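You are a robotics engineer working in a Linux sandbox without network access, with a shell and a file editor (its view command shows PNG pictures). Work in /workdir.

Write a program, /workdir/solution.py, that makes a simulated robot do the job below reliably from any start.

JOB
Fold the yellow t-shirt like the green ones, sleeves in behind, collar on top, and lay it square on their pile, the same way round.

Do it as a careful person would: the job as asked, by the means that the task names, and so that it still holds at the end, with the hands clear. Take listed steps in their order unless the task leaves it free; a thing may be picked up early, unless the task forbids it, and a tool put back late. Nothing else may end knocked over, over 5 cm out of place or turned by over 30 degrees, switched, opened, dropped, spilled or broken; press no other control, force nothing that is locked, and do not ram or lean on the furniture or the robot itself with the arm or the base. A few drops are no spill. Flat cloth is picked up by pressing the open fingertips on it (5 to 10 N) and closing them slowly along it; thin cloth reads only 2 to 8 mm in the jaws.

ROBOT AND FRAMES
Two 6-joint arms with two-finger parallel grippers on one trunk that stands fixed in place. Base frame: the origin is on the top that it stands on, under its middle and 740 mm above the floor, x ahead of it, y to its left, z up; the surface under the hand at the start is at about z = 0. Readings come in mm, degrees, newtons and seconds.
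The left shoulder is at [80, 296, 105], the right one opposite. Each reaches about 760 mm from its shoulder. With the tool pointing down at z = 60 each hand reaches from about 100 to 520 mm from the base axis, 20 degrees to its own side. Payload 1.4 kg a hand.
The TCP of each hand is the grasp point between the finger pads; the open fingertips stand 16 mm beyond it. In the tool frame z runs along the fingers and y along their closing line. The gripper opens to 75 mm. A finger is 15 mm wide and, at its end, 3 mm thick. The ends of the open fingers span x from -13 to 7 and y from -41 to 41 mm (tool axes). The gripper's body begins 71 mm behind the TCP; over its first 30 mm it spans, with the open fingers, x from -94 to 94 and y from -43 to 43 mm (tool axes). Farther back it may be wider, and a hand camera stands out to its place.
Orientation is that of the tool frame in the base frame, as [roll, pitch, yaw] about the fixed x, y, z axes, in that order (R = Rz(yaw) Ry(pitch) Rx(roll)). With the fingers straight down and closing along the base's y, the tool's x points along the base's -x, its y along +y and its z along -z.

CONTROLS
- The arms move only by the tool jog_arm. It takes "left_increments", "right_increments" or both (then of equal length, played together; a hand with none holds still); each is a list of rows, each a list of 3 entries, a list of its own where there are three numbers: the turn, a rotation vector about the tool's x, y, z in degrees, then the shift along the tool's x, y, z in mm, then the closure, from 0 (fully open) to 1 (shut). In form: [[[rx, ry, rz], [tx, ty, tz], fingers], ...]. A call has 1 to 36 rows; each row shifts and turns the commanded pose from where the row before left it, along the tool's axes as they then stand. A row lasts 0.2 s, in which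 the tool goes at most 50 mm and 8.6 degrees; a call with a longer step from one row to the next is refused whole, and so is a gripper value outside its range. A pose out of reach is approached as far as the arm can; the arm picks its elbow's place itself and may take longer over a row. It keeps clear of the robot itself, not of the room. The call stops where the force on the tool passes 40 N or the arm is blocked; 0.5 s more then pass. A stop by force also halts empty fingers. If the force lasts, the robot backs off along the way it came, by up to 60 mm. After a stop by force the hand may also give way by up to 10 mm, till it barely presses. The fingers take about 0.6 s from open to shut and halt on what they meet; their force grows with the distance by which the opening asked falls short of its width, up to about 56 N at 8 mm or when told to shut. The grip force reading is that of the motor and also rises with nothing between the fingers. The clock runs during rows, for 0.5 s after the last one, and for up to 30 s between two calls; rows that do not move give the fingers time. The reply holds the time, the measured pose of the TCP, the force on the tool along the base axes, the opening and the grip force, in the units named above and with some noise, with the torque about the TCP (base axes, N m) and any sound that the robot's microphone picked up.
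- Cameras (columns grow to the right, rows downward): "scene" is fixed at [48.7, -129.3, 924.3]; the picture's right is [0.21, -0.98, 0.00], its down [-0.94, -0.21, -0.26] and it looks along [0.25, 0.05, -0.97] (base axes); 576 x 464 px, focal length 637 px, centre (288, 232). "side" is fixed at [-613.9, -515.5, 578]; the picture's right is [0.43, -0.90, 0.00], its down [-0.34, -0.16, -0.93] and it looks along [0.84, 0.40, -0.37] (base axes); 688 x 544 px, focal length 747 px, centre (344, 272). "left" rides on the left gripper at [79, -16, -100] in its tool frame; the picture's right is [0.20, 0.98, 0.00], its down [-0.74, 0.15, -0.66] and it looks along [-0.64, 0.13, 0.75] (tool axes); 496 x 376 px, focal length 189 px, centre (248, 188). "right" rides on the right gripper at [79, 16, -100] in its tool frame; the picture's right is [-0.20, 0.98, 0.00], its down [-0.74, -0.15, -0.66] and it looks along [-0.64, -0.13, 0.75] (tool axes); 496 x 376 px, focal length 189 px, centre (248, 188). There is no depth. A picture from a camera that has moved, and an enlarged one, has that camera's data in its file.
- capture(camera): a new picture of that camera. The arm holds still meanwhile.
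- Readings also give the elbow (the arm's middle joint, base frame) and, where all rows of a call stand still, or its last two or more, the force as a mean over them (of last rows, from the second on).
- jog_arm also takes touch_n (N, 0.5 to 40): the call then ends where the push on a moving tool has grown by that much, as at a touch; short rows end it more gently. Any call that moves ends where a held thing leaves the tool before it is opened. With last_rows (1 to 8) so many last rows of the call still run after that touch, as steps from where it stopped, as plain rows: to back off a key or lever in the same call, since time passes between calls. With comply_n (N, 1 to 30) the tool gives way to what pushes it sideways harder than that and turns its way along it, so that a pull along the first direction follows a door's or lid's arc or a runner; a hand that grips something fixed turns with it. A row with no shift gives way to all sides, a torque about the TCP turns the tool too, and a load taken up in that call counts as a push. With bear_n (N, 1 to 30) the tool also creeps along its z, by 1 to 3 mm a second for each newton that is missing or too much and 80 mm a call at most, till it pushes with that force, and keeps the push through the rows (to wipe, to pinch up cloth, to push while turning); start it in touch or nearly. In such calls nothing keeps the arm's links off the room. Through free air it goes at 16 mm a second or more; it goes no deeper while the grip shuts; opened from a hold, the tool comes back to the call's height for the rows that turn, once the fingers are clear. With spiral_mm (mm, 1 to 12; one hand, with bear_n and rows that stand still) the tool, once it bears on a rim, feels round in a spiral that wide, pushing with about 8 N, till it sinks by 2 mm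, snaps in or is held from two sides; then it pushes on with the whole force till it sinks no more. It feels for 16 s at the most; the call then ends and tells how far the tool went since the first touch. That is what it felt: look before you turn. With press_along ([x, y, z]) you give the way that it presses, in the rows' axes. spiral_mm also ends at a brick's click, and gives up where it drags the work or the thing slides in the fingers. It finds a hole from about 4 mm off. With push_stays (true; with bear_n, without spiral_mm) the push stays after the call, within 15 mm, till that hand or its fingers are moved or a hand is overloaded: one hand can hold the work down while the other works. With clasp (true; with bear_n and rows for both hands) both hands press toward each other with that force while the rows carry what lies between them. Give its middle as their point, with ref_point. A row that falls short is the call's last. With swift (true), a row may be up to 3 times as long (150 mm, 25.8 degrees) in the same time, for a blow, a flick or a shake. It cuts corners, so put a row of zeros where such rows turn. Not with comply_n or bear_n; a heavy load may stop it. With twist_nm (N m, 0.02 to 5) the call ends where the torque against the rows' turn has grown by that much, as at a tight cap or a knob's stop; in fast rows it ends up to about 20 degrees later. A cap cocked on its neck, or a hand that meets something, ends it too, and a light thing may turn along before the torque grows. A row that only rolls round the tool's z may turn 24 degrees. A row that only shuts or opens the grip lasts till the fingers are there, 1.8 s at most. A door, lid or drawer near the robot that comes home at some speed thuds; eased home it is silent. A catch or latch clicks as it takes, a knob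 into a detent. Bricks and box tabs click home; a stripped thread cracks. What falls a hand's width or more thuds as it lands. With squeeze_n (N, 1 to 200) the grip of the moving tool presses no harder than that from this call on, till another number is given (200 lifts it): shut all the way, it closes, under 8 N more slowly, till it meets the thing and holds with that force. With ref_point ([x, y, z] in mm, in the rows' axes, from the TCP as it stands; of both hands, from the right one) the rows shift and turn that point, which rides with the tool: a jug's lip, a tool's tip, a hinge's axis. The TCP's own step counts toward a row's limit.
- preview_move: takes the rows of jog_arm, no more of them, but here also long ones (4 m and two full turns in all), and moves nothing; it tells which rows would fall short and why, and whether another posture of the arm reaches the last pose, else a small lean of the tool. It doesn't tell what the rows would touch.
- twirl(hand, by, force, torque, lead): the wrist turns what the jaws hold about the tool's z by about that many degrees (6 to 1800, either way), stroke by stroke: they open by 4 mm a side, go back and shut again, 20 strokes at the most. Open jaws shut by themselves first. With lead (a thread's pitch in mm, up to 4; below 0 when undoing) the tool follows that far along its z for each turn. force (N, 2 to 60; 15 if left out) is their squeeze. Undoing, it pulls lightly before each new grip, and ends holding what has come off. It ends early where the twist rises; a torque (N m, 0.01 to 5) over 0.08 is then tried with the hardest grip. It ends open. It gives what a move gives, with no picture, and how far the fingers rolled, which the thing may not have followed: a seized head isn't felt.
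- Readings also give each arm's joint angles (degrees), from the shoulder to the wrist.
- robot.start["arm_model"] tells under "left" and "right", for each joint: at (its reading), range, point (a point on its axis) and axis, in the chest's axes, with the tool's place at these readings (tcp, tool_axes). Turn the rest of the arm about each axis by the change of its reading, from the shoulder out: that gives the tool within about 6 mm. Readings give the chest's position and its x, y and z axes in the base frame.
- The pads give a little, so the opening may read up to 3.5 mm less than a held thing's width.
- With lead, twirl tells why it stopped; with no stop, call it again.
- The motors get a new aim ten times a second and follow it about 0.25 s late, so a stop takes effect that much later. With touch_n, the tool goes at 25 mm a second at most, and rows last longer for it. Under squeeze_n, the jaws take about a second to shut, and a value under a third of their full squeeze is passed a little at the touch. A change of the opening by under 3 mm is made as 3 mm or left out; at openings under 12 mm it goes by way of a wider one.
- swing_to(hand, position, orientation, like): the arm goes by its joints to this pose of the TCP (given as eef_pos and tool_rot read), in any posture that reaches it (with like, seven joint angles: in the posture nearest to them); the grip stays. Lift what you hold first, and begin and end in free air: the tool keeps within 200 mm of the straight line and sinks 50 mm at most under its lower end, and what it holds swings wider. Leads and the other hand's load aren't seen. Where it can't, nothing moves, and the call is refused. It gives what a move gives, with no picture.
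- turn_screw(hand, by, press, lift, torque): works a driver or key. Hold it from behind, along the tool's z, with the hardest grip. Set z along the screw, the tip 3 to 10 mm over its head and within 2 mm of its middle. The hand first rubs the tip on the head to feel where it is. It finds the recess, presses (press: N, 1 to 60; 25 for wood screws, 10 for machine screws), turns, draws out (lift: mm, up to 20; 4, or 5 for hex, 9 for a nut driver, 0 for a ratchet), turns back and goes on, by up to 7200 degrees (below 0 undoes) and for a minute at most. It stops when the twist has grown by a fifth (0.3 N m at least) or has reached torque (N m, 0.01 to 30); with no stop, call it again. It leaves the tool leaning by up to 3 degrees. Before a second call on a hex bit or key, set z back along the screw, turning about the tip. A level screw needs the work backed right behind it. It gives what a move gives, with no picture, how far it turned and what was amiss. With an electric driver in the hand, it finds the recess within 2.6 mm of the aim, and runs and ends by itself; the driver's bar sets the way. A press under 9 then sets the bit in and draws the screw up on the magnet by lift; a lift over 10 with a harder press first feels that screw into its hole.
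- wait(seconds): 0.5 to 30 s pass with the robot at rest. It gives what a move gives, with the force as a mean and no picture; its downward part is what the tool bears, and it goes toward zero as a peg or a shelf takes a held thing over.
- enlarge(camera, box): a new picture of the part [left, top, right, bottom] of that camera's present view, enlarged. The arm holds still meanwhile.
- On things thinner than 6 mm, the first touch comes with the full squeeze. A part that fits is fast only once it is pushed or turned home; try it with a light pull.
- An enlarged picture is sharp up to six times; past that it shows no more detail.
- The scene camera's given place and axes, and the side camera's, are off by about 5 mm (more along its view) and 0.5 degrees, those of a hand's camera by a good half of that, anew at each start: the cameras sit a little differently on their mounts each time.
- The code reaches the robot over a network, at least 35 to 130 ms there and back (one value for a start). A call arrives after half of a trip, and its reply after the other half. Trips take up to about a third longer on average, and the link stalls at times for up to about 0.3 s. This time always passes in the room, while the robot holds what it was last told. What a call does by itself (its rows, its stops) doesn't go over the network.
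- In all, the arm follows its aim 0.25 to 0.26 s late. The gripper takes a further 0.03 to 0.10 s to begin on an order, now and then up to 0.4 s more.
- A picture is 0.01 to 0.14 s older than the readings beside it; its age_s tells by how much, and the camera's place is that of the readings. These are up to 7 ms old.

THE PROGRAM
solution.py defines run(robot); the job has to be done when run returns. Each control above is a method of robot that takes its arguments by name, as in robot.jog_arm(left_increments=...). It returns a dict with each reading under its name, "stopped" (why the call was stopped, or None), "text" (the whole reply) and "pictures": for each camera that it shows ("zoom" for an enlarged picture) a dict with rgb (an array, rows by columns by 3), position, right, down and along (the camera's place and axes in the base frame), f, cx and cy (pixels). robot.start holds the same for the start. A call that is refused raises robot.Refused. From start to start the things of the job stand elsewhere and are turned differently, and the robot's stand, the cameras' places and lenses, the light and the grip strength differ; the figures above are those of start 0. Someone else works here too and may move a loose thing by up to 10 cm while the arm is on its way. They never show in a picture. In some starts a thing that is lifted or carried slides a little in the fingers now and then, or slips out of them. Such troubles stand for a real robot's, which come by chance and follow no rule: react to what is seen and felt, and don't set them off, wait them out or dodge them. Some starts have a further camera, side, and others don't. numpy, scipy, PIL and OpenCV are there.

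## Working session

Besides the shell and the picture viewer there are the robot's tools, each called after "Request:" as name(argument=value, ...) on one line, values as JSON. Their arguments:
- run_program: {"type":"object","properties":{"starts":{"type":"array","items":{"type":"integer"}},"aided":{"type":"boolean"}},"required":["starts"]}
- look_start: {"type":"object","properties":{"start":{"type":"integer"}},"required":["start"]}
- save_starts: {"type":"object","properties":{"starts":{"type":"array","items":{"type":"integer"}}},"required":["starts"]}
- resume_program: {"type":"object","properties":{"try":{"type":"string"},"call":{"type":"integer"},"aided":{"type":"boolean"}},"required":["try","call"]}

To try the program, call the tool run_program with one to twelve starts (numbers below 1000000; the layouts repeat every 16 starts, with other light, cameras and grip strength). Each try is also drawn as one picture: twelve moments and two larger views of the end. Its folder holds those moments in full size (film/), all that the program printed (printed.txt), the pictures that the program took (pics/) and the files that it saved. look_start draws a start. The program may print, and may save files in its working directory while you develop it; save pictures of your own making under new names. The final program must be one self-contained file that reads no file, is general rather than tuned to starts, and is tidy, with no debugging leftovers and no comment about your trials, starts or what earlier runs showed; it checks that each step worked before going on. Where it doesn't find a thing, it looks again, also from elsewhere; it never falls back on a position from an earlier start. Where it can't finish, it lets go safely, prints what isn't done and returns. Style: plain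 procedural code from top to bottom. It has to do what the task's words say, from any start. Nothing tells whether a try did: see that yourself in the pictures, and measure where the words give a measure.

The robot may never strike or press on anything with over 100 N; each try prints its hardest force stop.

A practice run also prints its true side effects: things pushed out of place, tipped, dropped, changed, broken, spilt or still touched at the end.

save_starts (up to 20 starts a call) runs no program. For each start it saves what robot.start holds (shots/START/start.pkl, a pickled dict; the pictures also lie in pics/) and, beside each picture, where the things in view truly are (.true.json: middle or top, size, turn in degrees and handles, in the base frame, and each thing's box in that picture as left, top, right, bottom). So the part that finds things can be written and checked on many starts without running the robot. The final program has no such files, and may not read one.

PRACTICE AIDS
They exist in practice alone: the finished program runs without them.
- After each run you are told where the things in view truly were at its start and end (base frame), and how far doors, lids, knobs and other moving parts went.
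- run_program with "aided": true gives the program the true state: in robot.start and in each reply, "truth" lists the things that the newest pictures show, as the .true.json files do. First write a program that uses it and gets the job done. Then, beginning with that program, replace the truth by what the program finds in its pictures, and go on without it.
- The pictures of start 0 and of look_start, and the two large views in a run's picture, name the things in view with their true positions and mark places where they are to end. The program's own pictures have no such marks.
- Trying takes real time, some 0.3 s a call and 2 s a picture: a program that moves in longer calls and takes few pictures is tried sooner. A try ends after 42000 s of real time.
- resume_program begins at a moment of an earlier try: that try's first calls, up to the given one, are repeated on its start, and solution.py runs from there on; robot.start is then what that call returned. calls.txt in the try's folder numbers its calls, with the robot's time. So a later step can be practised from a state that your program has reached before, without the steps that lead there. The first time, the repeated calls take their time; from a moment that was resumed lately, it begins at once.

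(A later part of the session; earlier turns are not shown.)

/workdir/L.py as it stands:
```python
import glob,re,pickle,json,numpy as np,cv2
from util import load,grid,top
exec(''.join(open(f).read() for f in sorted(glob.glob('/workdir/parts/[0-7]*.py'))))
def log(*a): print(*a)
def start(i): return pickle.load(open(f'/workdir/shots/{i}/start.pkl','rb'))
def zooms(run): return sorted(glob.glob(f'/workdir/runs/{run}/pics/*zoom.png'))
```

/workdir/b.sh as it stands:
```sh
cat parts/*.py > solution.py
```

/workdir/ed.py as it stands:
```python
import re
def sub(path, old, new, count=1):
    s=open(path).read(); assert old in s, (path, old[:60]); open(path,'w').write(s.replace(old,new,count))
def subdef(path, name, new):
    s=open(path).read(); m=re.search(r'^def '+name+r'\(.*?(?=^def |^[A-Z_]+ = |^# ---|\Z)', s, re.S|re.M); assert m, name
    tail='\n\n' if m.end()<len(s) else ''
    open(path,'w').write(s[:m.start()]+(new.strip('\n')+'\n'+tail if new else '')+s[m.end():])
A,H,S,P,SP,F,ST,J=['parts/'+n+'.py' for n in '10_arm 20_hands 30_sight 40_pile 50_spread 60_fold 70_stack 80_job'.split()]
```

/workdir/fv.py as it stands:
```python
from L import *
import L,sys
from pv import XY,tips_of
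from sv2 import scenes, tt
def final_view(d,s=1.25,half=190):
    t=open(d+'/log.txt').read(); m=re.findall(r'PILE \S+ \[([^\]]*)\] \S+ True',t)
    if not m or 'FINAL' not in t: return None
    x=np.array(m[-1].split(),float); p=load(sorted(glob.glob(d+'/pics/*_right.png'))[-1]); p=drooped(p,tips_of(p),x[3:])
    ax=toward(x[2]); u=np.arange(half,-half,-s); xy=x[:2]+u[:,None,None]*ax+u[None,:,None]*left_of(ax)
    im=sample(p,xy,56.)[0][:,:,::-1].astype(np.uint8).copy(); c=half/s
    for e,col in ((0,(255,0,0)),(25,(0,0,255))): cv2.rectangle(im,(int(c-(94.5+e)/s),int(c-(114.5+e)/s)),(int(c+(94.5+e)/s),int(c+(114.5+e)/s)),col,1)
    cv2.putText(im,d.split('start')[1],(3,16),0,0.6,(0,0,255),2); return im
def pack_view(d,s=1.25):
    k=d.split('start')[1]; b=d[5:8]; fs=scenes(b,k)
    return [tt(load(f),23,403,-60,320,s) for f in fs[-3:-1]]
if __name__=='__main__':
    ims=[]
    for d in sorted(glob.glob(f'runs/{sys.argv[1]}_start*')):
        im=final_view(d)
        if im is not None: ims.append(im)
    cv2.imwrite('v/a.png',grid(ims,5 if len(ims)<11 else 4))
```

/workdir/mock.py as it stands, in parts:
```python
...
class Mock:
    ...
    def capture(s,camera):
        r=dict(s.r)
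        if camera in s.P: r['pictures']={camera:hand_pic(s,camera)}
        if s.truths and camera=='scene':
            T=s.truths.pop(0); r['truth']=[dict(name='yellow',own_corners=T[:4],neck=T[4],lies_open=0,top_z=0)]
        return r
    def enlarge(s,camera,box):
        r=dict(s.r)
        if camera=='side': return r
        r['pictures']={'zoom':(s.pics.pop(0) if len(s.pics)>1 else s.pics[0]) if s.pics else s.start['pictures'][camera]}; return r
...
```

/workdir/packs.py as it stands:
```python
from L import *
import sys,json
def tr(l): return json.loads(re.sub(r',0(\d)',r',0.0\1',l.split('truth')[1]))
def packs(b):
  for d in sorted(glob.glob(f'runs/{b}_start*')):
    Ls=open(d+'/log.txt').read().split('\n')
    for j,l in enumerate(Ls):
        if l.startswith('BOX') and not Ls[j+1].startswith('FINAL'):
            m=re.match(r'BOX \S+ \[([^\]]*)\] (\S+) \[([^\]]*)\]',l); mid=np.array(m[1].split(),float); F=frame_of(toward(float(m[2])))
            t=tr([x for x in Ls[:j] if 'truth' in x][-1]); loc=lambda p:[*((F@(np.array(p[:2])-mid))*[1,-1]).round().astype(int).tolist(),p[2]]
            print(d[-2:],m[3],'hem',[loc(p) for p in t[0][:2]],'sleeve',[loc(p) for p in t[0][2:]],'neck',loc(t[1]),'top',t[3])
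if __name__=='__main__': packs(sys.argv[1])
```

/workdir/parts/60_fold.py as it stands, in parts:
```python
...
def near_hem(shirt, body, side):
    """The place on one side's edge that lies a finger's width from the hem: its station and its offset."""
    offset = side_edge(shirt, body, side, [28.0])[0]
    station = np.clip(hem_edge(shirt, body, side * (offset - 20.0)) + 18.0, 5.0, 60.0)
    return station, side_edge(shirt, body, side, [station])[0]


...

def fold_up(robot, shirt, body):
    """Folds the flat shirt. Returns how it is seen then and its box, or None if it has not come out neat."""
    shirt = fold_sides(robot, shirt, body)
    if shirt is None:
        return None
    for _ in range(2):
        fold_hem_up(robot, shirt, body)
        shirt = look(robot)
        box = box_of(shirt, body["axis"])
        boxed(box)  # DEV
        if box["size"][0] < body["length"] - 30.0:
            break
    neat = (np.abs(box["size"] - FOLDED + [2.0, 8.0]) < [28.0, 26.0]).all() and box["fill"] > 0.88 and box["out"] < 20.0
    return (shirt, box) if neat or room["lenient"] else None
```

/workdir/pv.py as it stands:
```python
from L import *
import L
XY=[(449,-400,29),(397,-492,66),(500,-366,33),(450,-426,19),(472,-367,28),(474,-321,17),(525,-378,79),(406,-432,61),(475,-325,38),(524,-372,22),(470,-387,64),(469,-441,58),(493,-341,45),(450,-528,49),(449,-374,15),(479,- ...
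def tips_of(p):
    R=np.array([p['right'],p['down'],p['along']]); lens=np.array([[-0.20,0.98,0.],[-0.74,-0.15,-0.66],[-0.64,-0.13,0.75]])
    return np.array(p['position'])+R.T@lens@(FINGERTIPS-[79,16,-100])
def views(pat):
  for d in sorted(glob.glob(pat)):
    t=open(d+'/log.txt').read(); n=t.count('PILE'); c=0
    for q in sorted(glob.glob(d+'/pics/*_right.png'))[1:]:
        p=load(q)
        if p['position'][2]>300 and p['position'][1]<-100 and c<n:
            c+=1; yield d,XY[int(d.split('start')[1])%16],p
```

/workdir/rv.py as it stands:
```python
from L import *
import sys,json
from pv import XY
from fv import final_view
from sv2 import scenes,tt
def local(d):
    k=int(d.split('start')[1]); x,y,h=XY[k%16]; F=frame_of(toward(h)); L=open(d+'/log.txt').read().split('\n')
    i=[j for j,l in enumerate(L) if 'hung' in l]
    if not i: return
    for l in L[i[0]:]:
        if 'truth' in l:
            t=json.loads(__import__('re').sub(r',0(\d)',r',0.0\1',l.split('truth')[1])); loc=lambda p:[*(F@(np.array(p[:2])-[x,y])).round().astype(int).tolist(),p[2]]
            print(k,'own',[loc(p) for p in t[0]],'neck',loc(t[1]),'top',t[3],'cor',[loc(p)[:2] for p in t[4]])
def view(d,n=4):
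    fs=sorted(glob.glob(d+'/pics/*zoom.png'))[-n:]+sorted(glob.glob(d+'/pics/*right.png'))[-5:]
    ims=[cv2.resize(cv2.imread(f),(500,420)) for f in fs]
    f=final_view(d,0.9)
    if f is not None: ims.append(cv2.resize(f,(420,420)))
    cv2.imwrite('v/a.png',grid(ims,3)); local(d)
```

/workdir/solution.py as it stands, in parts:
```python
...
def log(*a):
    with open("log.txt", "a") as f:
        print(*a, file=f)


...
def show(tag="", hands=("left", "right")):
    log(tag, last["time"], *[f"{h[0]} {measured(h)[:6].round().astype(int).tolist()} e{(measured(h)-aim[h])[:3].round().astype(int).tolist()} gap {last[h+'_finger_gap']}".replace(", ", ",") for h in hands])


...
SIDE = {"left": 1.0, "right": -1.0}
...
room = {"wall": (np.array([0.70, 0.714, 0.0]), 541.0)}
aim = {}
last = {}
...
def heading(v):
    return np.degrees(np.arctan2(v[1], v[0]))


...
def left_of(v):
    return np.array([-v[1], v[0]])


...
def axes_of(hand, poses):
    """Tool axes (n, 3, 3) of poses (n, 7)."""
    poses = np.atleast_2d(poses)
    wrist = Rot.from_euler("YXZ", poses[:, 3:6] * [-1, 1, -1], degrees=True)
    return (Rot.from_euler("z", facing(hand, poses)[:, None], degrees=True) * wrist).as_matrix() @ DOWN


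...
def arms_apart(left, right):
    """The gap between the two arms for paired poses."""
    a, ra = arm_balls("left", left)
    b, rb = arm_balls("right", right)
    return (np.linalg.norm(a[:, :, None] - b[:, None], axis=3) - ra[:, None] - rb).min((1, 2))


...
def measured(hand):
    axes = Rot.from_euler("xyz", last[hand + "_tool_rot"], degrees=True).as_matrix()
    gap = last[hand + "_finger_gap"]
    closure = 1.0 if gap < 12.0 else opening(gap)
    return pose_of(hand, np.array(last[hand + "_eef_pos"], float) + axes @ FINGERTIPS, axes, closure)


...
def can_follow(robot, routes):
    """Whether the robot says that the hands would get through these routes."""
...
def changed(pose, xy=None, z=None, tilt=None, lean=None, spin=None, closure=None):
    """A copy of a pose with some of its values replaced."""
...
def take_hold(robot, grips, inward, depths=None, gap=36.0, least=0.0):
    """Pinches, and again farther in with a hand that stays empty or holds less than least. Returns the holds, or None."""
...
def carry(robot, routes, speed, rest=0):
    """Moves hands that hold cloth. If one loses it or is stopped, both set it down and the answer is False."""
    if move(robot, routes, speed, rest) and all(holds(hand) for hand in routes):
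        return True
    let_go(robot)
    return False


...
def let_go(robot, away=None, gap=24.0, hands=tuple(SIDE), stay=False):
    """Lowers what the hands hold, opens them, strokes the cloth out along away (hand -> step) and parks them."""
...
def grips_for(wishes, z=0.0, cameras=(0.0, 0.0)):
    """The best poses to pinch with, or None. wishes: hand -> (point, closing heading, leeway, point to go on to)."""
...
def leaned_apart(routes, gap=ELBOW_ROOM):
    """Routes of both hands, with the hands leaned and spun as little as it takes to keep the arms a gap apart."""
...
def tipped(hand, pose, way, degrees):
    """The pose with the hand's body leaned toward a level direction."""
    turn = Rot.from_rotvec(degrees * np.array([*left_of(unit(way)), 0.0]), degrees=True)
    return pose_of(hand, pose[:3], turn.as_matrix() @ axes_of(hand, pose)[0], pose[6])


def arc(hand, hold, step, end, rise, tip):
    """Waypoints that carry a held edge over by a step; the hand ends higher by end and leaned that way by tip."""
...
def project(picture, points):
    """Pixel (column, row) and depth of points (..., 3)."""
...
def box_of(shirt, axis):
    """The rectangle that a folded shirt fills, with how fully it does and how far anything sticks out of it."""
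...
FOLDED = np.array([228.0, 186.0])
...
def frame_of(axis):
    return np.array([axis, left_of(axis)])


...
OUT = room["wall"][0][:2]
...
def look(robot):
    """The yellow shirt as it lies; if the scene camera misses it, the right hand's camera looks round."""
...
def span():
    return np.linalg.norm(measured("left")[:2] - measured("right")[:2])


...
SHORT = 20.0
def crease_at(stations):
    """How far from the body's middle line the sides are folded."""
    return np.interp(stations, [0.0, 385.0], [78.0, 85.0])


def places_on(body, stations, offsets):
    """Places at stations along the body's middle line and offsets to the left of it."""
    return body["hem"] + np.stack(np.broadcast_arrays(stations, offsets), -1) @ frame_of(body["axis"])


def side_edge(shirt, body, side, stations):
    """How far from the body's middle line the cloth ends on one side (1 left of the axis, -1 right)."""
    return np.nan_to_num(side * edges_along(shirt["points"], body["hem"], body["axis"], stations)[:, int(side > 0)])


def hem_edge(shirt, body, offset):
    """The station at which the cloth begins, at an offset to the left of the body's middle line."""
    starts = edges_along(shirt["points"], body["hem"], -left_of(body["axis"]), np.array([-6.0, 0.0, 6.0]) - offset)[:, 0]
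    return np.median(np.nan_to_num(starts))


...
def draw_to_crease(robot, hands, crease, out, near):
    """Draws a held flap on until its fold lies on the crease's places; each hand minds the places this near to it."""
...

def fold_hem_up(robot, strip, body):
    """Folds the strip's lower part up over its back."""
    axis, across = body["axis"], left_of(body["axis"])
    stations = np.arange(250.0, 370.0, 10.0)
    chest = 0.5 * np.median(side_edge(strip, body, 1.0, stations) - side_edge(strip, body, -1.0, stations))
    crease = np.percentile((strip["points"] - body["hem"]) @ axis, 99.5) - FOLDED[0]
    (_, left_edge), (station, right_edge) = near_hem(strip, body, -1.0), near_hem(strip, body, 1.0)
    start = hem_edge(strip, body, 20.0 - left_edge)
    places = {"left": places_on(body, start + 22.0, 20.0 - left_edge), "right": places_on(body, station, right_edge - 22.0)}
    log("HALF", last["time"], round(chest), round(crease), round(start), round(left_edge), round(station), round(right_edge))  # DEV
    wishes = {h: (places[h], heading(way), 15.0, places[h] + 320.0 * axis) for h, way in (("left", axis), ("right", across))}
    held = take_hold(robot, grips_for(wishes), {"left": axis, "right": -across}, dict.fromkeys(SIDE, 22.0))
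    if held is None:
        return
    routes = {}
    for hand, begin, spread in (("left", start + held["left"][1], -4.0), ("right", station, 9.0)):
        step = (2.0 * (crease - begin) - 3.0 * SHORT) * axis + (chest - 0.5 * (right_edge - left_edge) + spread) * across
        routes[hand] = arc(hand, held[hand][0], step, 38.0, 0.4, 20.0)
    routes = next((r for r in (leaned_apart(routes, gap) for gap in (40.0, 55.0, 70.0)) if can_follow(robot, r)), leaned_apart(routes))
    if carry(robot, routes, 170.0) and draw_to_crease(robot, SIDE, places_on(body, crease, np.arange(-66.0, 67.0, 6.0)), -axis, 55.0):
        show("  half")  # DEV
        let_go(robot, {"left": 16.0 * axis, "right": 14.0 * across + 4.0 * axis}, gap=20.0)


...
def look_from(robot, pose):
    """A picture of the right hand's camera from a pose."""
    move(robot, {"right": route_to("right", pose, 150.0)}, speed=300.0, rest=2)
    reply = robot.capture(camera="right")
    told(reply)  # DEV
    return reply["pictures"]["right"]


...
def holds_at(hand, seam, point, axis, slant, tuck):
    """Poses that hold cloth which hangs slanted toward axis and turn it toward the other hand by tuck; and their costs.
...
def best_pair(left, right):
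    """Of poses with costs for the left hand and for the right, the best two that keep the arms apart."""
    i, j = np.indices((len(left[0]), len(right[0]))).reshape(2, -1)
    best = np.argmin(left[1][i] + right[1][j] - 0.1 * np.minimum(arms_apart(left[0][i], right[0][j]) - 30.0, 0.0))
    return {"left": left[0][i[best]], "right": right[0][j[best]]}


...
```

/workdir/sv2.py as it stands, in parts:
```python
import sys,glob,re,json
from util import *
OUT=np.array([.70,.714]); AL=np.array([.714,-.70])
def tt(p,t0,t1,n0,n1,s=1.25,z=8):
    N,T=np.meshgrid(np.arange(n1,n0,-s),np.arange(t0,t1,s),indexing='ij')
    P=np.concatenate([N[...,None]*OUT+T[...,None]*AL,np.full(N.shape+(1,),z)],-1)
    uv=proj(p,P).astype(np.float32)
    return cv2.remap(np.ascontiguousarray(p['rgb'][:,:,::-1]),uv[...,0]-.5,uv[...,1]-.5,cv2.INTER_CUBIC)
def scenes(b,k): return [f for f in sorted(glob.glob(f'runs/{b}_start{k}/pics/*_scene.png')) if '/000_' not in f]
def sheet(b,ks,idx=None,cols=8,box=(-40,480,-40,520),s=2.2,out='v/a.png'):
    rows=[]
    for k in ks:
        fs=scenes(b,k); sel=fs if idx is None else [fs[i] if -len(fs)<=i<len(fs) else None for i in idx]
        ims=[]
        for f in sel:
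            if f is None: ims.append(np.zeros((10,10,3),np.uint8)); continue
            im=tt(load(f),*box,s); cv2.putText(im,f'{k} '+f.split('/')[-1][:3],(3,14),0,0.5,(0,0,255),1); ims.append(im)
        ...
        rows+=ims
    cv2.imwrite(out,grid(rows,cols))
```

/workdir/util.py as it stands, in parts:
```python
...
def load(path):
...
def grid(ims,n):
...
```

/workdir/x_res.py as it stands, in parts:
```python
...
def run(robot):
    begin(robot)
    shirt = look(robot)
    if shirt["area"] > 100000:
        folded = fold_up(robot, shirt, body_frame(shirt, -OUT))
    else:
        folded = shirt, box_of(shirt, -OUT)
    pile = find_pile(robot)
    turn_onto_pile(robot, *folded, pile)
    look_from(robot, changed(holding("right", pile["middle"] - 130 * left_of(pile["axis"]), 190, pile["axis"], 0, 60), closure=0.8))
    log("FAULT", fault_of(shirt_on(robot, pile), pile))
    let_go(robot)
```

View /workdir/v/a.png

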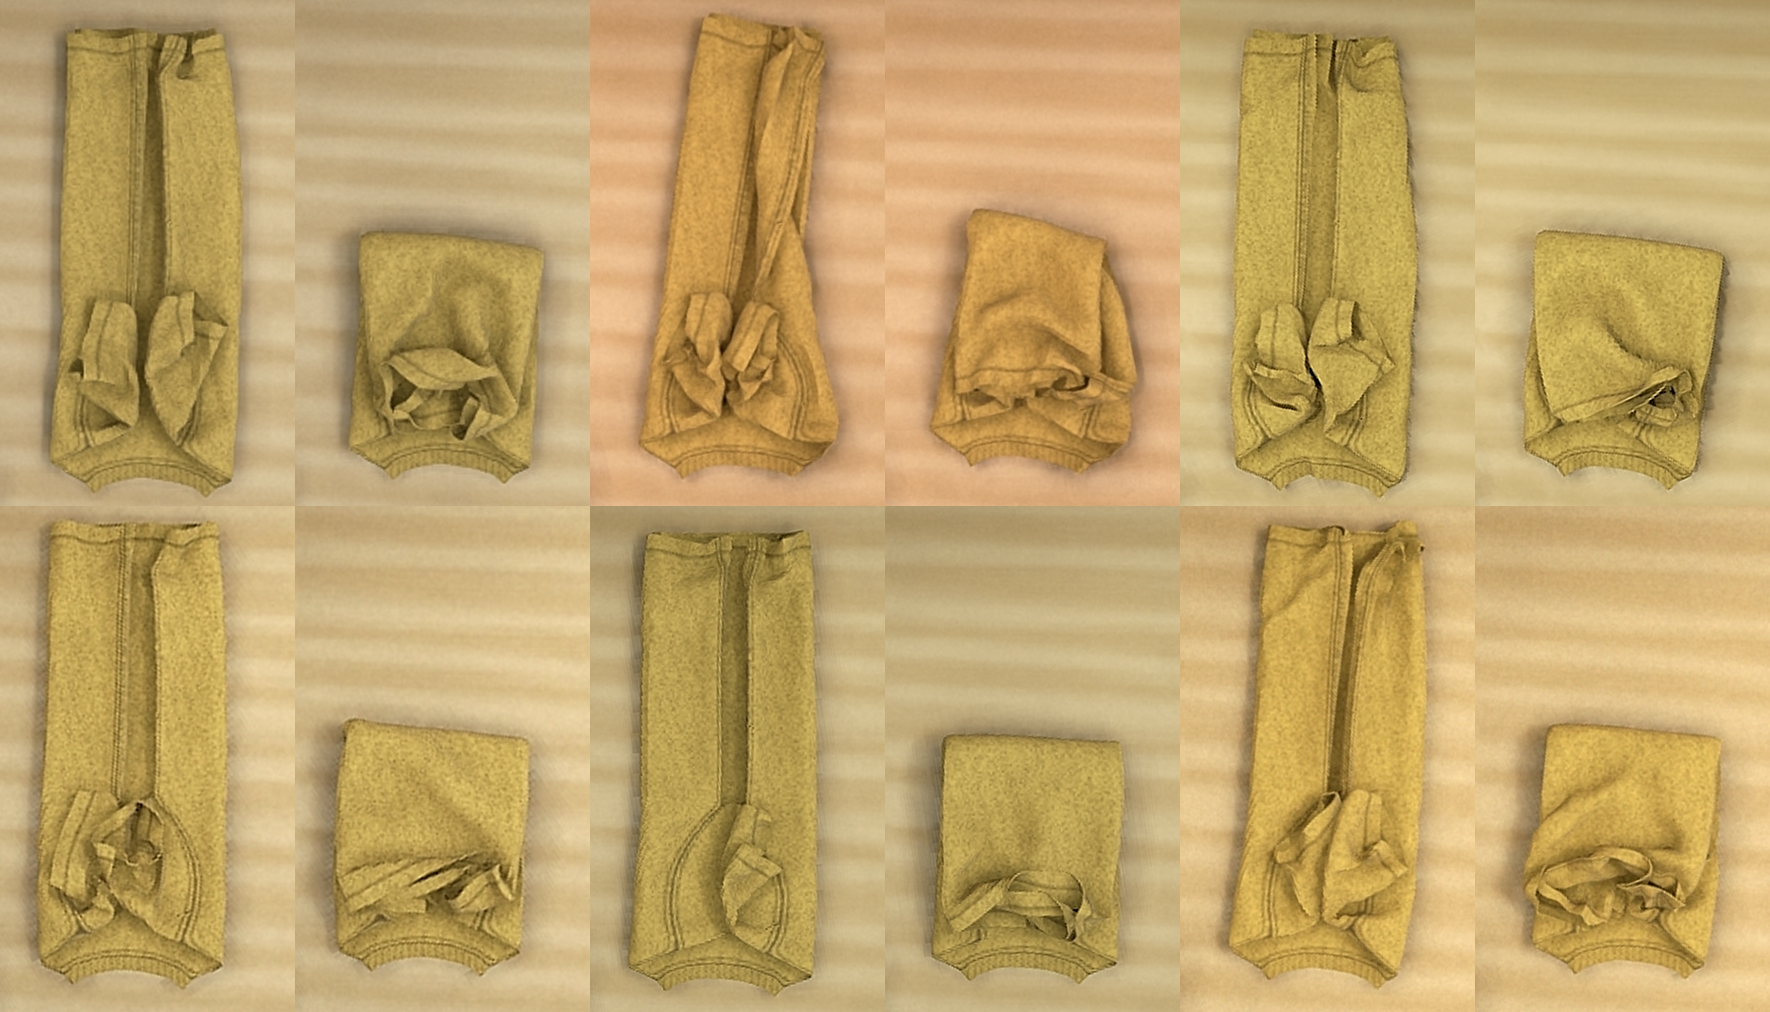

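```bash
cd /workdir && python - <<'E'
from ed import *
sub(F,'np.interp(stations, [0.0, 385.0], [78.0, 85.0])','np.interp(stations, [0.0, 190.0, 385.0], [64.0, 81.0, 86.0])')
subdef(F,'fold_hem_up','''def fold_hem_up(robot, strip, body):
    """Folds the strip's lower part up over its back, by the middle of the hem, where both sides overlap."""
    axis = body["axis"]
    hem, chest = (0.5 * np.median(side_edge(strip, body, 1.0, stations) - side_edge(strip, body, -1.0, stations))
                  for stations in (np.arange(30.0, 80.0, 10.0), np.arange(250.0, 370.0, 10.0)))
    crease = np.percentile((strip["points"] - body["hem"]) @ axis, 99.5) - FOLDED[0] - 6.0
    start = hem_edge(strip, body, hem)
    place = places_on(body, start + 26.0, hem)
    log("HALF", last["time"], round(hem), round(chest), round(crease), round(start))  # DEV
    grips = grips_for({"left": (place, heading(axis), 0.0, place + 320.0 * axis)})
    held = take_hold(robot, grips, {"left": axis}, {"left": 26.0}, gap=42.0, least=2.2)
    if held is None:
        return
    hold, depth = held["left"]
    step = np.array([2.0 * (crease - start - depth) - 2.0 * SHORT, chest - hem]) @ frame_of(axis)
    line = places_on(body, crease, np.arange(-66.0, 67.0, 6.0))
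    if carry(robot, {"left": arc("left", hold, step, 44.0, 0.4, 30.0)}, 170.0) and draw_to_crease(robot, ["left"], line, -axis, 70.0):
        show("  half")  # DEV
        let_go(robot, {"left": 18.0 * axis}, gap=22.0)
''')
s=open('x_res.py').read()
s=s.replace('''    look_from(robot, changed(holding("right", pile["middle"] - 130 * left_of(pile["axis"]), 190, pile["axis"], 0, 60), closure=0.8))
''','')
open('x_res.py','w').write(s)
E
sh b.sh;  python t.py 'REACH,ARMS,NO GRIP,UNFIN,BAD,HALF,pinch' 0 2>&1 | tail -9; cat parts/*.py x_res.py > solution.py; grep -n "" runs/019_start32/calls.txt | sed -n 20,40p | cut -c1-100; grep -n "LOOK\|flat" runs/019_start32/log.txt
```

```text
  pinch 8.0 r [167,-173,16,0,0,15] e[0,0,0] gap 3
  pinch 20.2 l [381,70,3,0,0,-9] e[0,0,21] gap 3
  pinch 40.2 l [315,247,3,0,0,29] e[0,0,16] gap 3 r [513,60,3,40,-3,3] e[0,0,29] gap 3
  pinch 58.4 l [338,249,3,3,4,-54] e[0,0,16] gap 3 r [109,48,3,0,0,9] e[0,0,20] gap 3
  pinch 73.8 l [523,53,3,28,22,-36] e[0,0,27] gap 3 r [322,-200,3,0,0,-22] e[0,0,17] gap 3
HALF 82.6 0 -1 185 1
  pinch 89.0 l [431,143,3,0,0,24] e[0,0,22] gap 3
  pinch 108.6 l [255,69,3,0,0,-94] e[0,0,17] gap 3
  pinch 116.4 r [333,-54,3,0,0,88] e[0,0,21] gap 3
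20:20 44.4 s jog_arm
21:21 47.6 s jog_arm
22:22 49.0 s jog_arm
23:23 52.6 s jog_arm
24:24 52.7 s capture
25:25 56.3 s jog_arm
26:26 57.5 s jog_arm
27:27 57.6 s capture
28:28 57.8 s capture
29:29 59.6 s jog_arm
30:30 59.6 s capture
31:31 61.8 s jog_arm
32:32 63.9 s jog_arm
33:33 63.9 s capture
34:34 65.1 s jog_arm
35:35 65.2 s capture
36:36 66.2 s jog_arm
37:37 72.6 s jog_arm
38:38 75.6 s jog_arm
39:39 75.7 s capture
40:40 79.4 s jog_arm
3:LOOK 2.4 area 30 print 0 []
11:LOOK 33.0 area 107 print 0 ['ends']
15:  flat 137 319 432 9.0 [213. 429.] 45
16:LOOK 52.6 area 137 print 0 ['ends', 'hem']
```

Request:
resume_program(try="019_start32", call=23, aided=true)

```text
start 32: the program ran to its end; ended at 184 s after 101 calls; force stops 0; side effects: none; picture: runs/025_start32/film.png
truly, at the start (base frame, mm): yellow stamped t-shirt middle [228.0, -173.0, 30.0], its own corners (two of the hem, then the upper outer ends) [[195.0, -189.0, 2.0], [161.0, -141.0, 2.0], [174.0, -181.0, 23.0], [252.0, -148.0, 2.0]], the middle of its top edge [207.0, -104.0, 2.0], 21% lying open; folded green t-shirt middle [449.0, -400.0, 31.0], turned -61.0 degrees; folded green t-shirt middle [455.0, -392.0, 10.0], turned -63.0 degrees
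truly, at the end (base frame, mm): yellow stamped t-shirt middle [441.0, -399.0, 57.0], its own corners (two of the hem, then the upper outer ends) [[496.0, -302.0, 43.0], [527.0, -440.0, 45.0], [460.0, -439.0, 70.0], [477.0, -280.0, 45.0]], the middle of its top edge [556.0, -346.0, 36.0], 31% lying open; folded green t-shirt middle [449.0, -400.0, 31.0], turned -61.0 degrees; folded green t-shirt middle [455.0, -392.0, 10.0], turned -63.0 degrees
```

```bash
cd /workdir && grep -v "truth\|hover\|edge" runs/025_start32/log.txt | cut -c1-220 && python packs.py 025 && python - <<E
from rv import *
view('runs/025_start32',3)
a=cv2.imread('v/a.png')
fs=scenes('025',32)
b=grid([tt(load(f),43,383,-20,460,1.15) for f in fs[-6:-1]],5)
cv2.imwrite('v/a.png',np.vstack([cv2.resize(b,(1500,int(b.shape[0]*1500/b.shape[1]))),a[:420],a[840:]]))
E
```

```text
   green [449.0, -400.0, 31.0] -61.0
STRIP 55.3 -1.0 [154, 155, 157, 157, 157, 157, 158, 159, 160, 160, 160, 162, 179, 193, 184, 184, 180, 177, 176, 142] 110.0
STRIP 55.3 1.0 [156, 153, 157, 156, 157, 158, 160, 160, 160, 160, 160, 161, 171, 193, 193, 185, 173, 162, 152, 135] 114.0
  pinch 64.8 l [345,242,2,4,4,-57] e[1,2,15] gap 2.5 r [99,54,4,1,0,6] e[-5,7,19] gap 1.9
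  past 67.0 [-1, -1, -2, -1, -1, 0, 3, 5, 6, 7, 8, 9, 99, 12, 19, 22, 25, 24] [-2. 41.]
  past 68.5 [-1, -1, -3, -1, -2, -1, 0, 0, 1, 0, -1, 0, 0, 1, 3, 5, 6, 4] [-3.  6.]
STRIP 73.3 -1.0 [63, 66, 69, 72, 73, 76, 79, 81, 84, 84, 84, 85, 84, 87, 90, 91, 94, 94, 94, 94] 9.0
STRIP 73.3 1.0 [154, 153, 156, 156, 156, 157, 157, 157, 157, 157, 157, 158, 171, 193, 192, 182, 170, 162, 149, 129] 113.0
  pinch 84.8 l [547,25,8,28,21,-38] e[16,-11,28] gap 2.2 r [340,-189,1,1,-1,-22] e[9,-3,16] gap 2.2
  past 87.2 [33, 33, 30, 27, 26, 23, 21, 18, 14, 13, 11, 11, 9, 8, 8, 7, 6, 4] [56. 15.]
  past 88.8 [-16, -12, -10, -9, -6, -4, -3, -2, -3, -1, 0, 1, 2, 2, 5, 4, 6, 4] [-8.  8.]
STRIP 93.5 -1.0 [99, 99, 96, 95, 93, 92, 91, 91, 91, 89, 88, 87, 85, 87, 88, 90, 91, 91, 90, 89] 33.0
STRIP 93.5 1.0 [51, 57, 61, 64, 68, 71, 75, 76, 78, 80, 82, 85, 84, 86, 89, 89, 91, 90, 90, 90] 7.0
  pinch 100.9 l [392,207,1,2,0,118] e[5,3,17] gap 1.9
  past 102.3 [99, 99, 99, -9, -5, -1, 0, 2, 6, 5, 6, 4, 2, 5, 6, 7, 8, 6] [-8.]
  past 103.3 [99, 99, 99, -3, 1, 2, 3, 5, 8, 7, 6, 6, 4, 5, 6, 7, 8, 4] [-0.]
STRIP 109.2 -1.0 [82, 87, 89, 89, 89, 88, 89, 89, 91, 89, 89, 89, 87, 88, 90, 91, 93, 91, 90, 89] 21.0
STRIP 109.2 1.0 [57, 62, 65, 68, 72, 74, 76, 78, 79, 82, 82, 83, 84, 86, 89, 89, 90, 90, 88, 90] 6.0
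  pinch 115.3 l [376,181,3,1,-1,-66] e[-1,3,17] gap 3.1
  past 116.7 [-25, -24, -24, -22, -16, -13, -10, -6, -2, 0, 1, 2, 2, 5, 6, 7, 8, 7] [-8.]
  past 117.7 [99, -21, -16, -13, -9, -5, -2, 1, 4, 2, 3, 2, 2, 5, 6, 8, 8, 7] [-8.]
STRIP 122.8 -1.0 [72, 72, 71, 76, 78, 78, 81, 82, 85, 85, 87, 87, 85, 88, 90, 93, 94, 93, 93, 91] 9.0
STRIP 122.8 1.0 [71, 75, 78, 79, 81, 82, 83, 85, 83, 85, 85, 86, 86, 86, 89, 87, 88, 88, 87, 87] 9.0
HALF 122.8 2 -2 179 -14
  pinch 129.7 l [453,155,3,2,1,23] e[10,5,21] gap 3.1
  past 133.1 [16, 19, 22, 25, 28, 30, 30, 29, 26, 22, 19, 16] [47.]
  past 134.5 [-3, -2, -2, -1, -1, -1, -1, -1, -2, -4, -5, -7] [-4.]
  half 134.5 l [199,-92,48,1,27,-22] e[0,4,7] gap 3.1 r [126,-505,109,-1,-1,0] e[-4,5,-1] gap 38.4
BOX 140.1 [244. -51.] -135 [232. 177.] 1.0 9
PILE 143.5 [ 474.1 -392.5   28.5    0.    -3.8   14.8] 1.8 True
  corner [-15.   4.]
  pinch 152.2 l [268,65,9,1,-1,-93] e[-4,0,14] gap 2.5
  holds left -115 -62 25.5 [-99. -65.]
  pinch 160.0 r [365,-30,8,4,1,86] e[9,19,20] gap 8.4
  holds right -112 73 33.5 [-100.   70.]
TURN 0.0 29 1 [[84,20,-32],[100,12,3],[100,0,0],[100,-12,-2],[100,-12,19],[84,-12,47],[76,0,64]] [[4,0,85],[32,28,102],[36,36,87],[56,40,96],[40,56,74],[16,44,36],[12,20,31]]
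  preview []
  hung 166.6 l [544,-273,291,101,-11,-1] e[0,0,11] gap 2.2 r [610,-391,276,54,39,95] e[-5,6,-4] gap 4.0
  turned 169.1 l [387,-358,120,86,-13,45] e[2,0,12] gap 2.2 r [460,-478,110,17,46,39] e[4,5,1] gap 4.0
  laid 170.7 l [328,-388,91,78,-1,62] e[-3,0,15] gap 2.2 r [402,-503,73,10,24,32] e[2,14,-3] gap 4.0
  tow [-1.  1.] [ 403. -508.   71.]
BOX 181.1 [ 465. -382.] 33 [242. 231.] 0.9 15
FINAL [-3. 14.] 4 [242. 231.]
FAULT the t-shirt is not folded neatly to the size of the others
32 232. 177. hem [[69, 2, 10], [78, -21, 30]] sleeve [[-28, -36, 11], [18, 67, 20]] neck [112, -8, 2] top 74
32 own [[122, 45, 90], [145, -63, 103], [164, -39, 192], [114, 70, 110]] neck [179, 6, 59] top 295 cor [[144, -88], [183, -70], [197, 112], [85, 63]]
32 own [[118, 44, 21], [87, -74, 43], [39, -48, 73], [114, 66, 26]] neck [162, -18, 11] top 121 cor [[-43, -79], [172, -70], [124, 128], [-34, 74]]
32 own [[89, 64, 43], [49, -73, 45], [-10, -39, 69], [83, 91, 45]] neck [121, -5, 35] top 91 cor [[-96, -82], [126, -74], [69, 139], [-102, 78]]
32 own [[88, 63, 43], [48, -74, 46], [-12, -42, 68], [82, 91, 45]] neck [120, -7, 37] top 86 cor [[-97, -87], [124, -76], [77, 128], [-108, 70]]
32 own [[89, 63, 43], [49, -73, 45], [-9, -39, 70], [83, 91, 45]] neck [120, -5, 36] top 82 cor [[-107, -85], [124, -75], [77, 127], [-108, 73]]
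```

View /workdir/v/a.png

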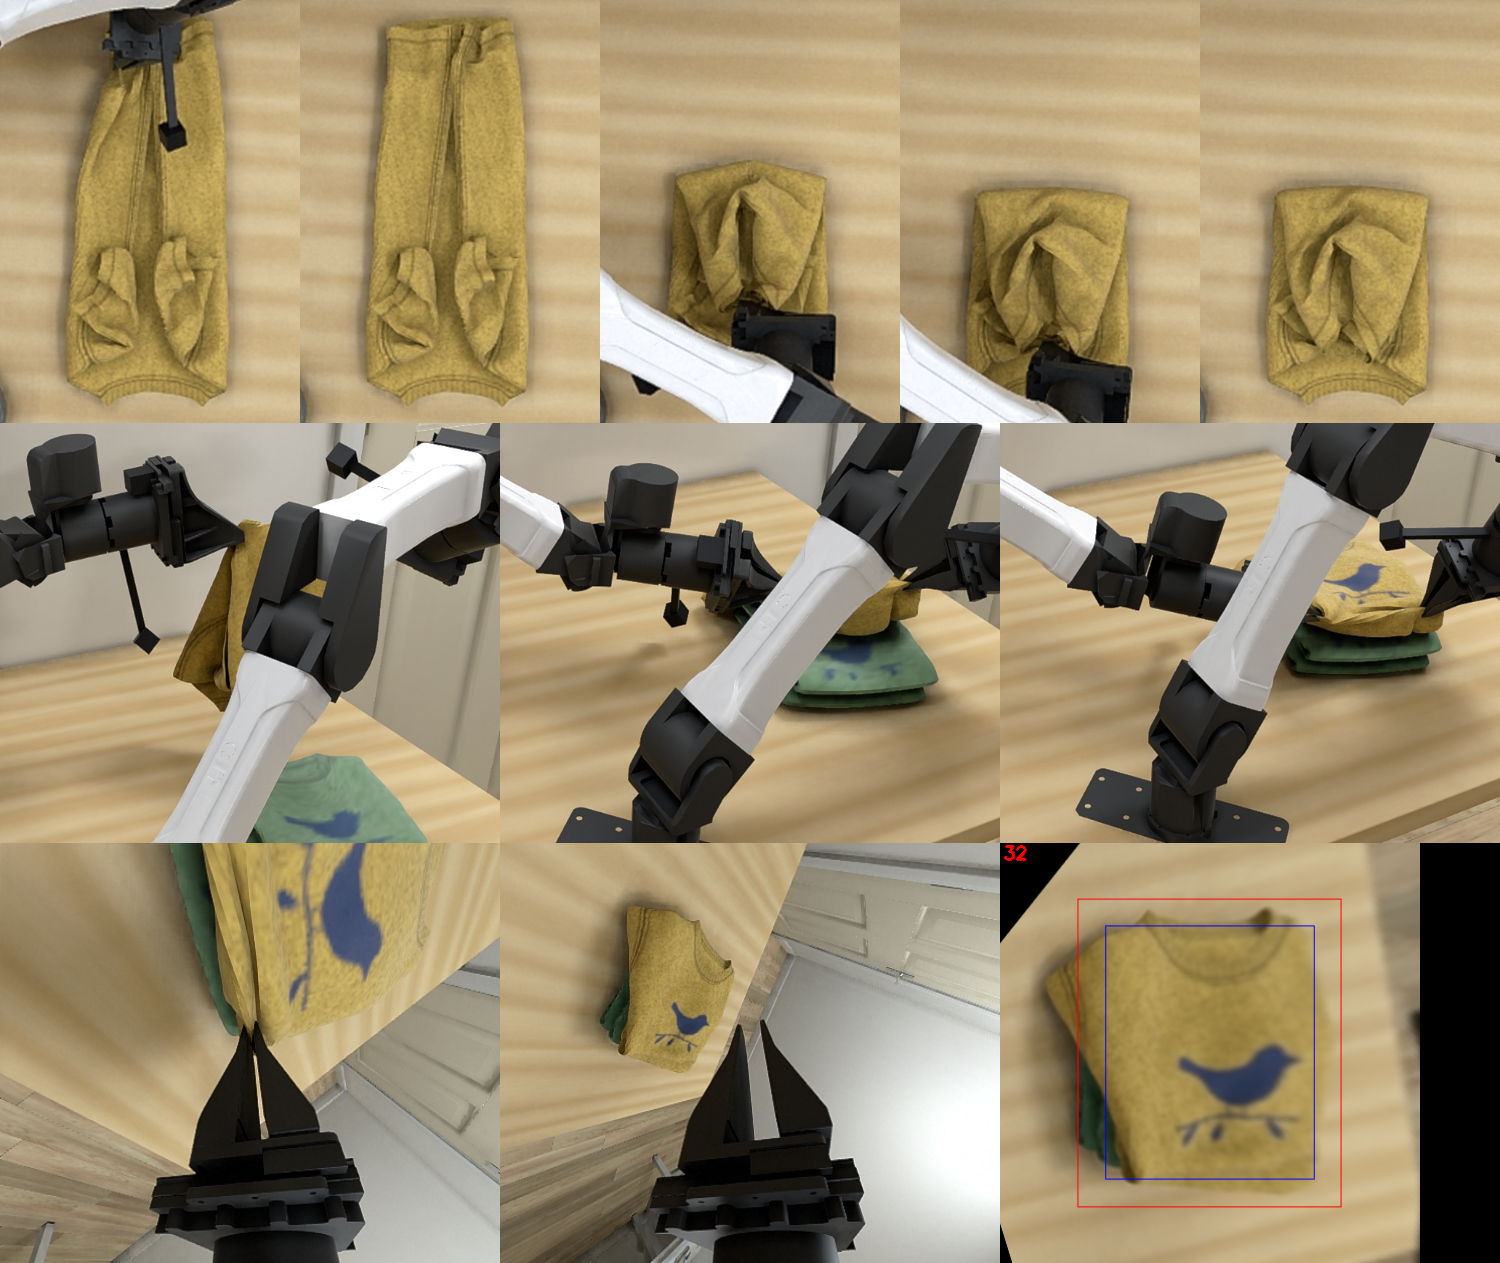

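```bash
cd /workdir && cp parts/60_fold.py /tmp/60_onehand.py && python - <<'E'
from ed import *
import re
old=open('parts_019/60_fold.py').read()
print(old[old.index('def fold_hem_up'):old.index('def fold_up')][:300])
subdef(F,'fold_hem_up','''def fold_hem_up(robot, strip, body):
    """Folds the strip's lower part up over its back."""
    axis, across = body["axis"], left_of(body["axis"])
    stations = np.arange(250.0, 370.0, 10.0)
    chest = 0.5 * np.median(side_edge(strip, body, 1.0, stations) - side_edge(strip, body, -1.0, stations))
    crease = np.percentile((strip["points"] - body["hem"]) @ axis, 99.5) - FOLDED[0]
    (_, left_edge), (station, right_edge) = near_hem(strip, body, -1.0), near_hem(strip, body, 1.0)
    start = hem_edge(strip, body, 20.0 - left_edge)
    places = {"left": places_on(body, start + 22.0, 20.0 - left_edge), "right": places_on(body, station, right_edge - 22.0)}
    log("HALF", last["time"], round(chest), round(crease), round(start), round(left_edge), round(station), round(right_edge))  # DEV
    wishes = {h: (places[h], heading(way), 15.0, places[h] + 320.0 * axis) for h, way in (("left", axis), ("right", across))}
    held = take_hold(robot, grips_for(wishes), {"left": axis, "right": -across}, dict.fromkeys(SIDE, 22.0))
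    if held is None:
        return
    routes = {}
    for hand, begin, spread in (("left", start + held["left"][1], -4.0), ("right", station, 9.0)):
        step = (2.0 * (crease - begin) - 3.0 * SHORT) * axis + (chest - 0.5 * (right_edge - left_edge) + spread) * across
        routes[hand] = arc(hand, held[hand][0], step, 38.0, 0.4, 20.0)
    routes = next((r for r in (leaned_apart(routes, gap) for gap in (40.0, 55.0, 70.0)) if can_follow(robot, r)), leaned_apart(routes))
    if carry(robot, routes, 170.0) and draw_to_crease(robot, SIDE, places_on(body, crease, np.arange(-66.0, 67.0, 6.0)), -axis, 55.0):
        show("  half")  # DEV
        let_go(robot, {"left": 16.0 * axis, "right": 14.0 * across + 4.0 * axis}, gap=20.0)
''')
sub(F,'np.interp(stations, [0.0, 190.0, 385.0], [64.0, 81.0, 86.0])','np.interp(stations, [0.0, 385.0], [76.0, 84.0])')
E
cat > x_hang.py <<'E'

HOLDS = (("left", 1, 46.0, 15.0, 46.0, 62.0), ("right", 0, 30.0, 30.0, 43.0, 44.0))
def snap(robot, tag, mid):
    p = 0.5 * (aim["left"][:3] + aim["right"][:3]); p[2] -= 110
    u, z = project(room["side"], p); r = 170 * room["side"]["f"] / z
    rep = robot.enlarge(camera="side", box=[int(max(0, u[0] - r)), int(max(0, u[1] - r)), int(min(688, u[0] + r)), int(min(544, u[1] + r))])
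    for t in rep.get("truth", []):
        if "yellow" in t["name"]:
            loc = lambda q: [*(frame_of(OUT) @ (np.array(q[:2]) - mid)).round().astype(int).tolist(), round(q[2])]
            log("SNAP", tag, "hem", [loc(q) for q in t["own_corners"][:2]], "slv", [loc(q) for q in t["own_corners"][2:]], "neck", loc(t["neck"]), "cor", [loc(q)[:2] for q in t["corners"]], "span", round(span()), last["left_finger_gap"], last["right_finger_gap"])


def run(robot):
    begin(robot)
    folded = look(robot)
    box = box_of(folded, -OUT)
    axis, across = box["axis"], left_of(box["axis"])
    frame, held = {"hem": box["middle"], "axis": axis}, {}
    for hand, side_way, depth, station, inset, gap in HOLDS:
        way = SIDE[hand] * across if side_way else axis
        offset = SIDE[hand] * (inset - side_edge(folded, frame, -SIDE[hand], 30.0 - 0.5 * box["size"][:1])[0])
        start = hem_edge(folded, frame, offset)
        grips = grips_for({hand: (places_on(frame, start + station, offset), heading(way), 0.0, None)}, 6.0, cameras=axis - across)
        if hand == "right":
            for deg in range(0, 40, 5):
                g = tipped(hand, grips[hand], across, deg)
                if arms_apart(aim["left"], changed(g, z=20.0))[0] > 24: break
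            grips[hand] = g
        hold = take_hold(robot, grips, {hand: way}, {hand: depth}, gap=gap, least=2.2)
        held[hand] = hold[hand][0]
        log("  holds", hand, round(start), round(offset), hold[hand][1], ((measured(hand)[:2] - box["middle"]) @ frame_of(axis).T).round())
        if hand == "left":
            robot.capture(camera="left")
            carry(robot, {hand: [changed(held[hand], z=26.0, tilt=62.0)]}, 200.0)
            robot.capture(camera="left")
    seams = {h: way @ axes_of(h, held[h])[0, :2] for h, way in (("left", axis), ("right", -across))}
    P = {h: held[h][:2] + 60.0 * axis for h in SIDE}
    mid = 0.5 * (P["left"] + P["right"])
    def go(z, slant, tucks, wide=0.0, shift=0.0, rest=3):
        pair = best_pair(*(holds_at(h, seams[h], [*(P[h] - SIDE[h] * 0.5 * wide * across + shift * axis), z], -axis, slant, k) for h, k in zip(SIDE, tucks)))
        return pair
    def do(*pairs, rest=3):
        carry(robot, {h: [p[h] for p in pairs] for h in SIDE}, 200.0, rest=rest)
    do(go(140.0, -30.0, (0, 0)), go(270.0, 0.0, (0, 0), 6.0)); snap(robot, "0,0", mid)
    do(go(270.0, 0.0, (25, 25), 6.0)); snap(robot, "25,25", mid)
    do(go(270.0, 0.0, (25, 25), -14.0)); snap(robot, "25,25 slack", mid)
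    do(go(270.0, 0.0, (10, 10), 14.0)); snap(robot, "10,10 taut", mid)
    do(go(150.0, 20.0, (10, 10), 6.0, 90.0), go(70.0, 45.0, (5, 5), 6.0, 160.0), go(45.0, 70.0, (0, 0), 6.0, 215.0), rest=1); snap(robot, "laid", mid)
    let_go(robot, {"left": -50.0 * across, "right": 15.0 * axis})
    snap(robot, "free", mid)
    look(robot)
E
cat parts/*.py x_res.py x_hang.py > solution.py; python -c "import ast;ast.parse(open('solution.py').read())"
```

```text
def fold_hem_up(robot, strip, body):
    """Folds the strip's lower part up over its back."""
    axis, across = body["axis"], left_of(body["axis"])
    stations = np.arange(250.0, 370.0, 10.0)
    chest = 0.5 * np.median(side_edge(strip, body, 1.0, stations) - side_edge(strip, body, -1.0, stations)
```

Request:
resume_program(try="019_start32", call=74, aided=true)

```text
start 32: the program ran to its end; ended at 162 s after 34 calls; force stops 0; side effects: none; picture: runs/026_start32/film.png
truly, at the start (base frame, mm): yellow stamped t-shirt middle [228.0, -173.0, 30.0], its own corners (two of the hem, then the upper outer ends) [[195.0, -189.0, 2.0], [161.0, -141.0, 2.0], [174.0, -181.0, 23.0], [252.0, -148.0, 2.0]], the middle of its top edge [207.0, -104.0, 2.0], 21% lying open; folded green t-shirt middle [449.0, -400.0, 31.0], turned -61.0 degrees; folded green t-shirt middle [455.0, -392.0, 10.0], turned -63.0 degrees
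truly, at the end (base frame, mm): yellow stamped t-shirt middle [177.0, -127.0, 20.0], its own corners (two of the hem, then the upper outer ends) [[190.0, -44.0, 6.0], [214.0, -151.0, 2.0], [271.0, -98.0, 8.0], [148.0, -60.0, 24.0]], the middle of its top edge [244.0, -74.0, 2.0], 27% lying open; folded green t-shirt middle [449.0, -400.0, 31.0], turned -61.0 degrees; folded green t-shirt middle [455.0, -392.0, 10.0], turned -63.0 degrees
```

```bash
cd /workdir && cat > hv.py <<'E'
from sv2 import *
def hv(d):
    fs=sorted(glob.glob(d+'/pics/*zoom.png'))[-6:-1]+sorted(glob.glob(d+'/pics/*left.png'))[-2:]
    ims=[cv2.resize(cv2.imread(f),(380,380)) for f in fs]
    ims.append(cv2.resize(tt(load(sorted(glob.glob(d+'/pics/*scene.png'))[-1]),43,383,-100,240,1),(380,380)))
    cv2.imwrite('v/a.png',grid(ims,4))
E
grep -v "truth\|hover" runs/026_start32/log.txt | sed 's/, /,/g' | cut -c1-230; python -c "
from hv import *; hv('runs/026_start32')"
```

```text
   green [449.0,-400.0,31.0] -61.0
  edge left 18.5 [272.  57.  12.]
  pinch 132.8 l [286,40,9,1,-1,-90] e[-4,3,16] gap 5.9
  holds left -111 -41 49.5 [-95. -45.]
  edge right 17.5 [348. -18.  11.]
  edge right 8.5 [356. -12.  11.]
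  pinch 143.2 r [349,-17,8,4,0,93] e[12,13,19] gap 8.4
  holds right -108 40 30.5 [-104.   40.]
ARMS 9.0 0 12 [[287,29,39,65,2,-84],[332,-34,7,0,0,93]]
SNAP 0,0 hem [[5,50,71],[-66,-62,66]] slv [[-27,-44,45],[20,63,123]] neck [5,11,48] cor [[-64,-71],[41,-110],[72,71],[-25,82]] span 78 5.0 3.4
SNAP 25,25 hem [[-3,24,76],[-59,-15,76]] slv [[-21,-37,51],[13,49,138]] neck [23,2,67] cor [[-42,-75],[34,-92],[71,65],[-20,57]] span 78 5.0 3.4
SNAP 25,25 slack hem [[-8,16,70],[-68,-19,78]] slv [[-20,-47,49],[10,39,130]] neck [17,-14,64] cor [[-54,-72],[30,-104],[71,47],[-29,45]] span 67 5.0 3.4
SNAP 10,10 taut hem [[-7,43,64],[-72,-41,63]] slv [[-21,-50,39],[11,56,118]] neck [-4,3,51] cor [[-73,-49],[14,-111],[67,53],[-18,76]] span 82 5.0 3.4
ARMS 17.0 11 14 [[102,-131,56,48,3,44],[153,-195,56,-2,13,96]]
SNAP laid hem [[-63,51,9],[-122,-40,2]] slv [[-45,-43,7],[-105,70,26]] neck [-46,-7,2] cor [[-225,-58],[-44,-118],[-27,56],[-219,51]] span 67 5.0 3.4
REACH right -3.7 [ 160. -238.  127.   18.   18.   89.    1.]
SNAP free hem [[-62,52,6],[-122,-40,2]] slv [[-44,-43,8],[-103,71,24]] neck [-46,-7,2] cor [[-224,-59],[-44,-120],[-22,60],[-213,73]] span 974 40.9 39.4
```

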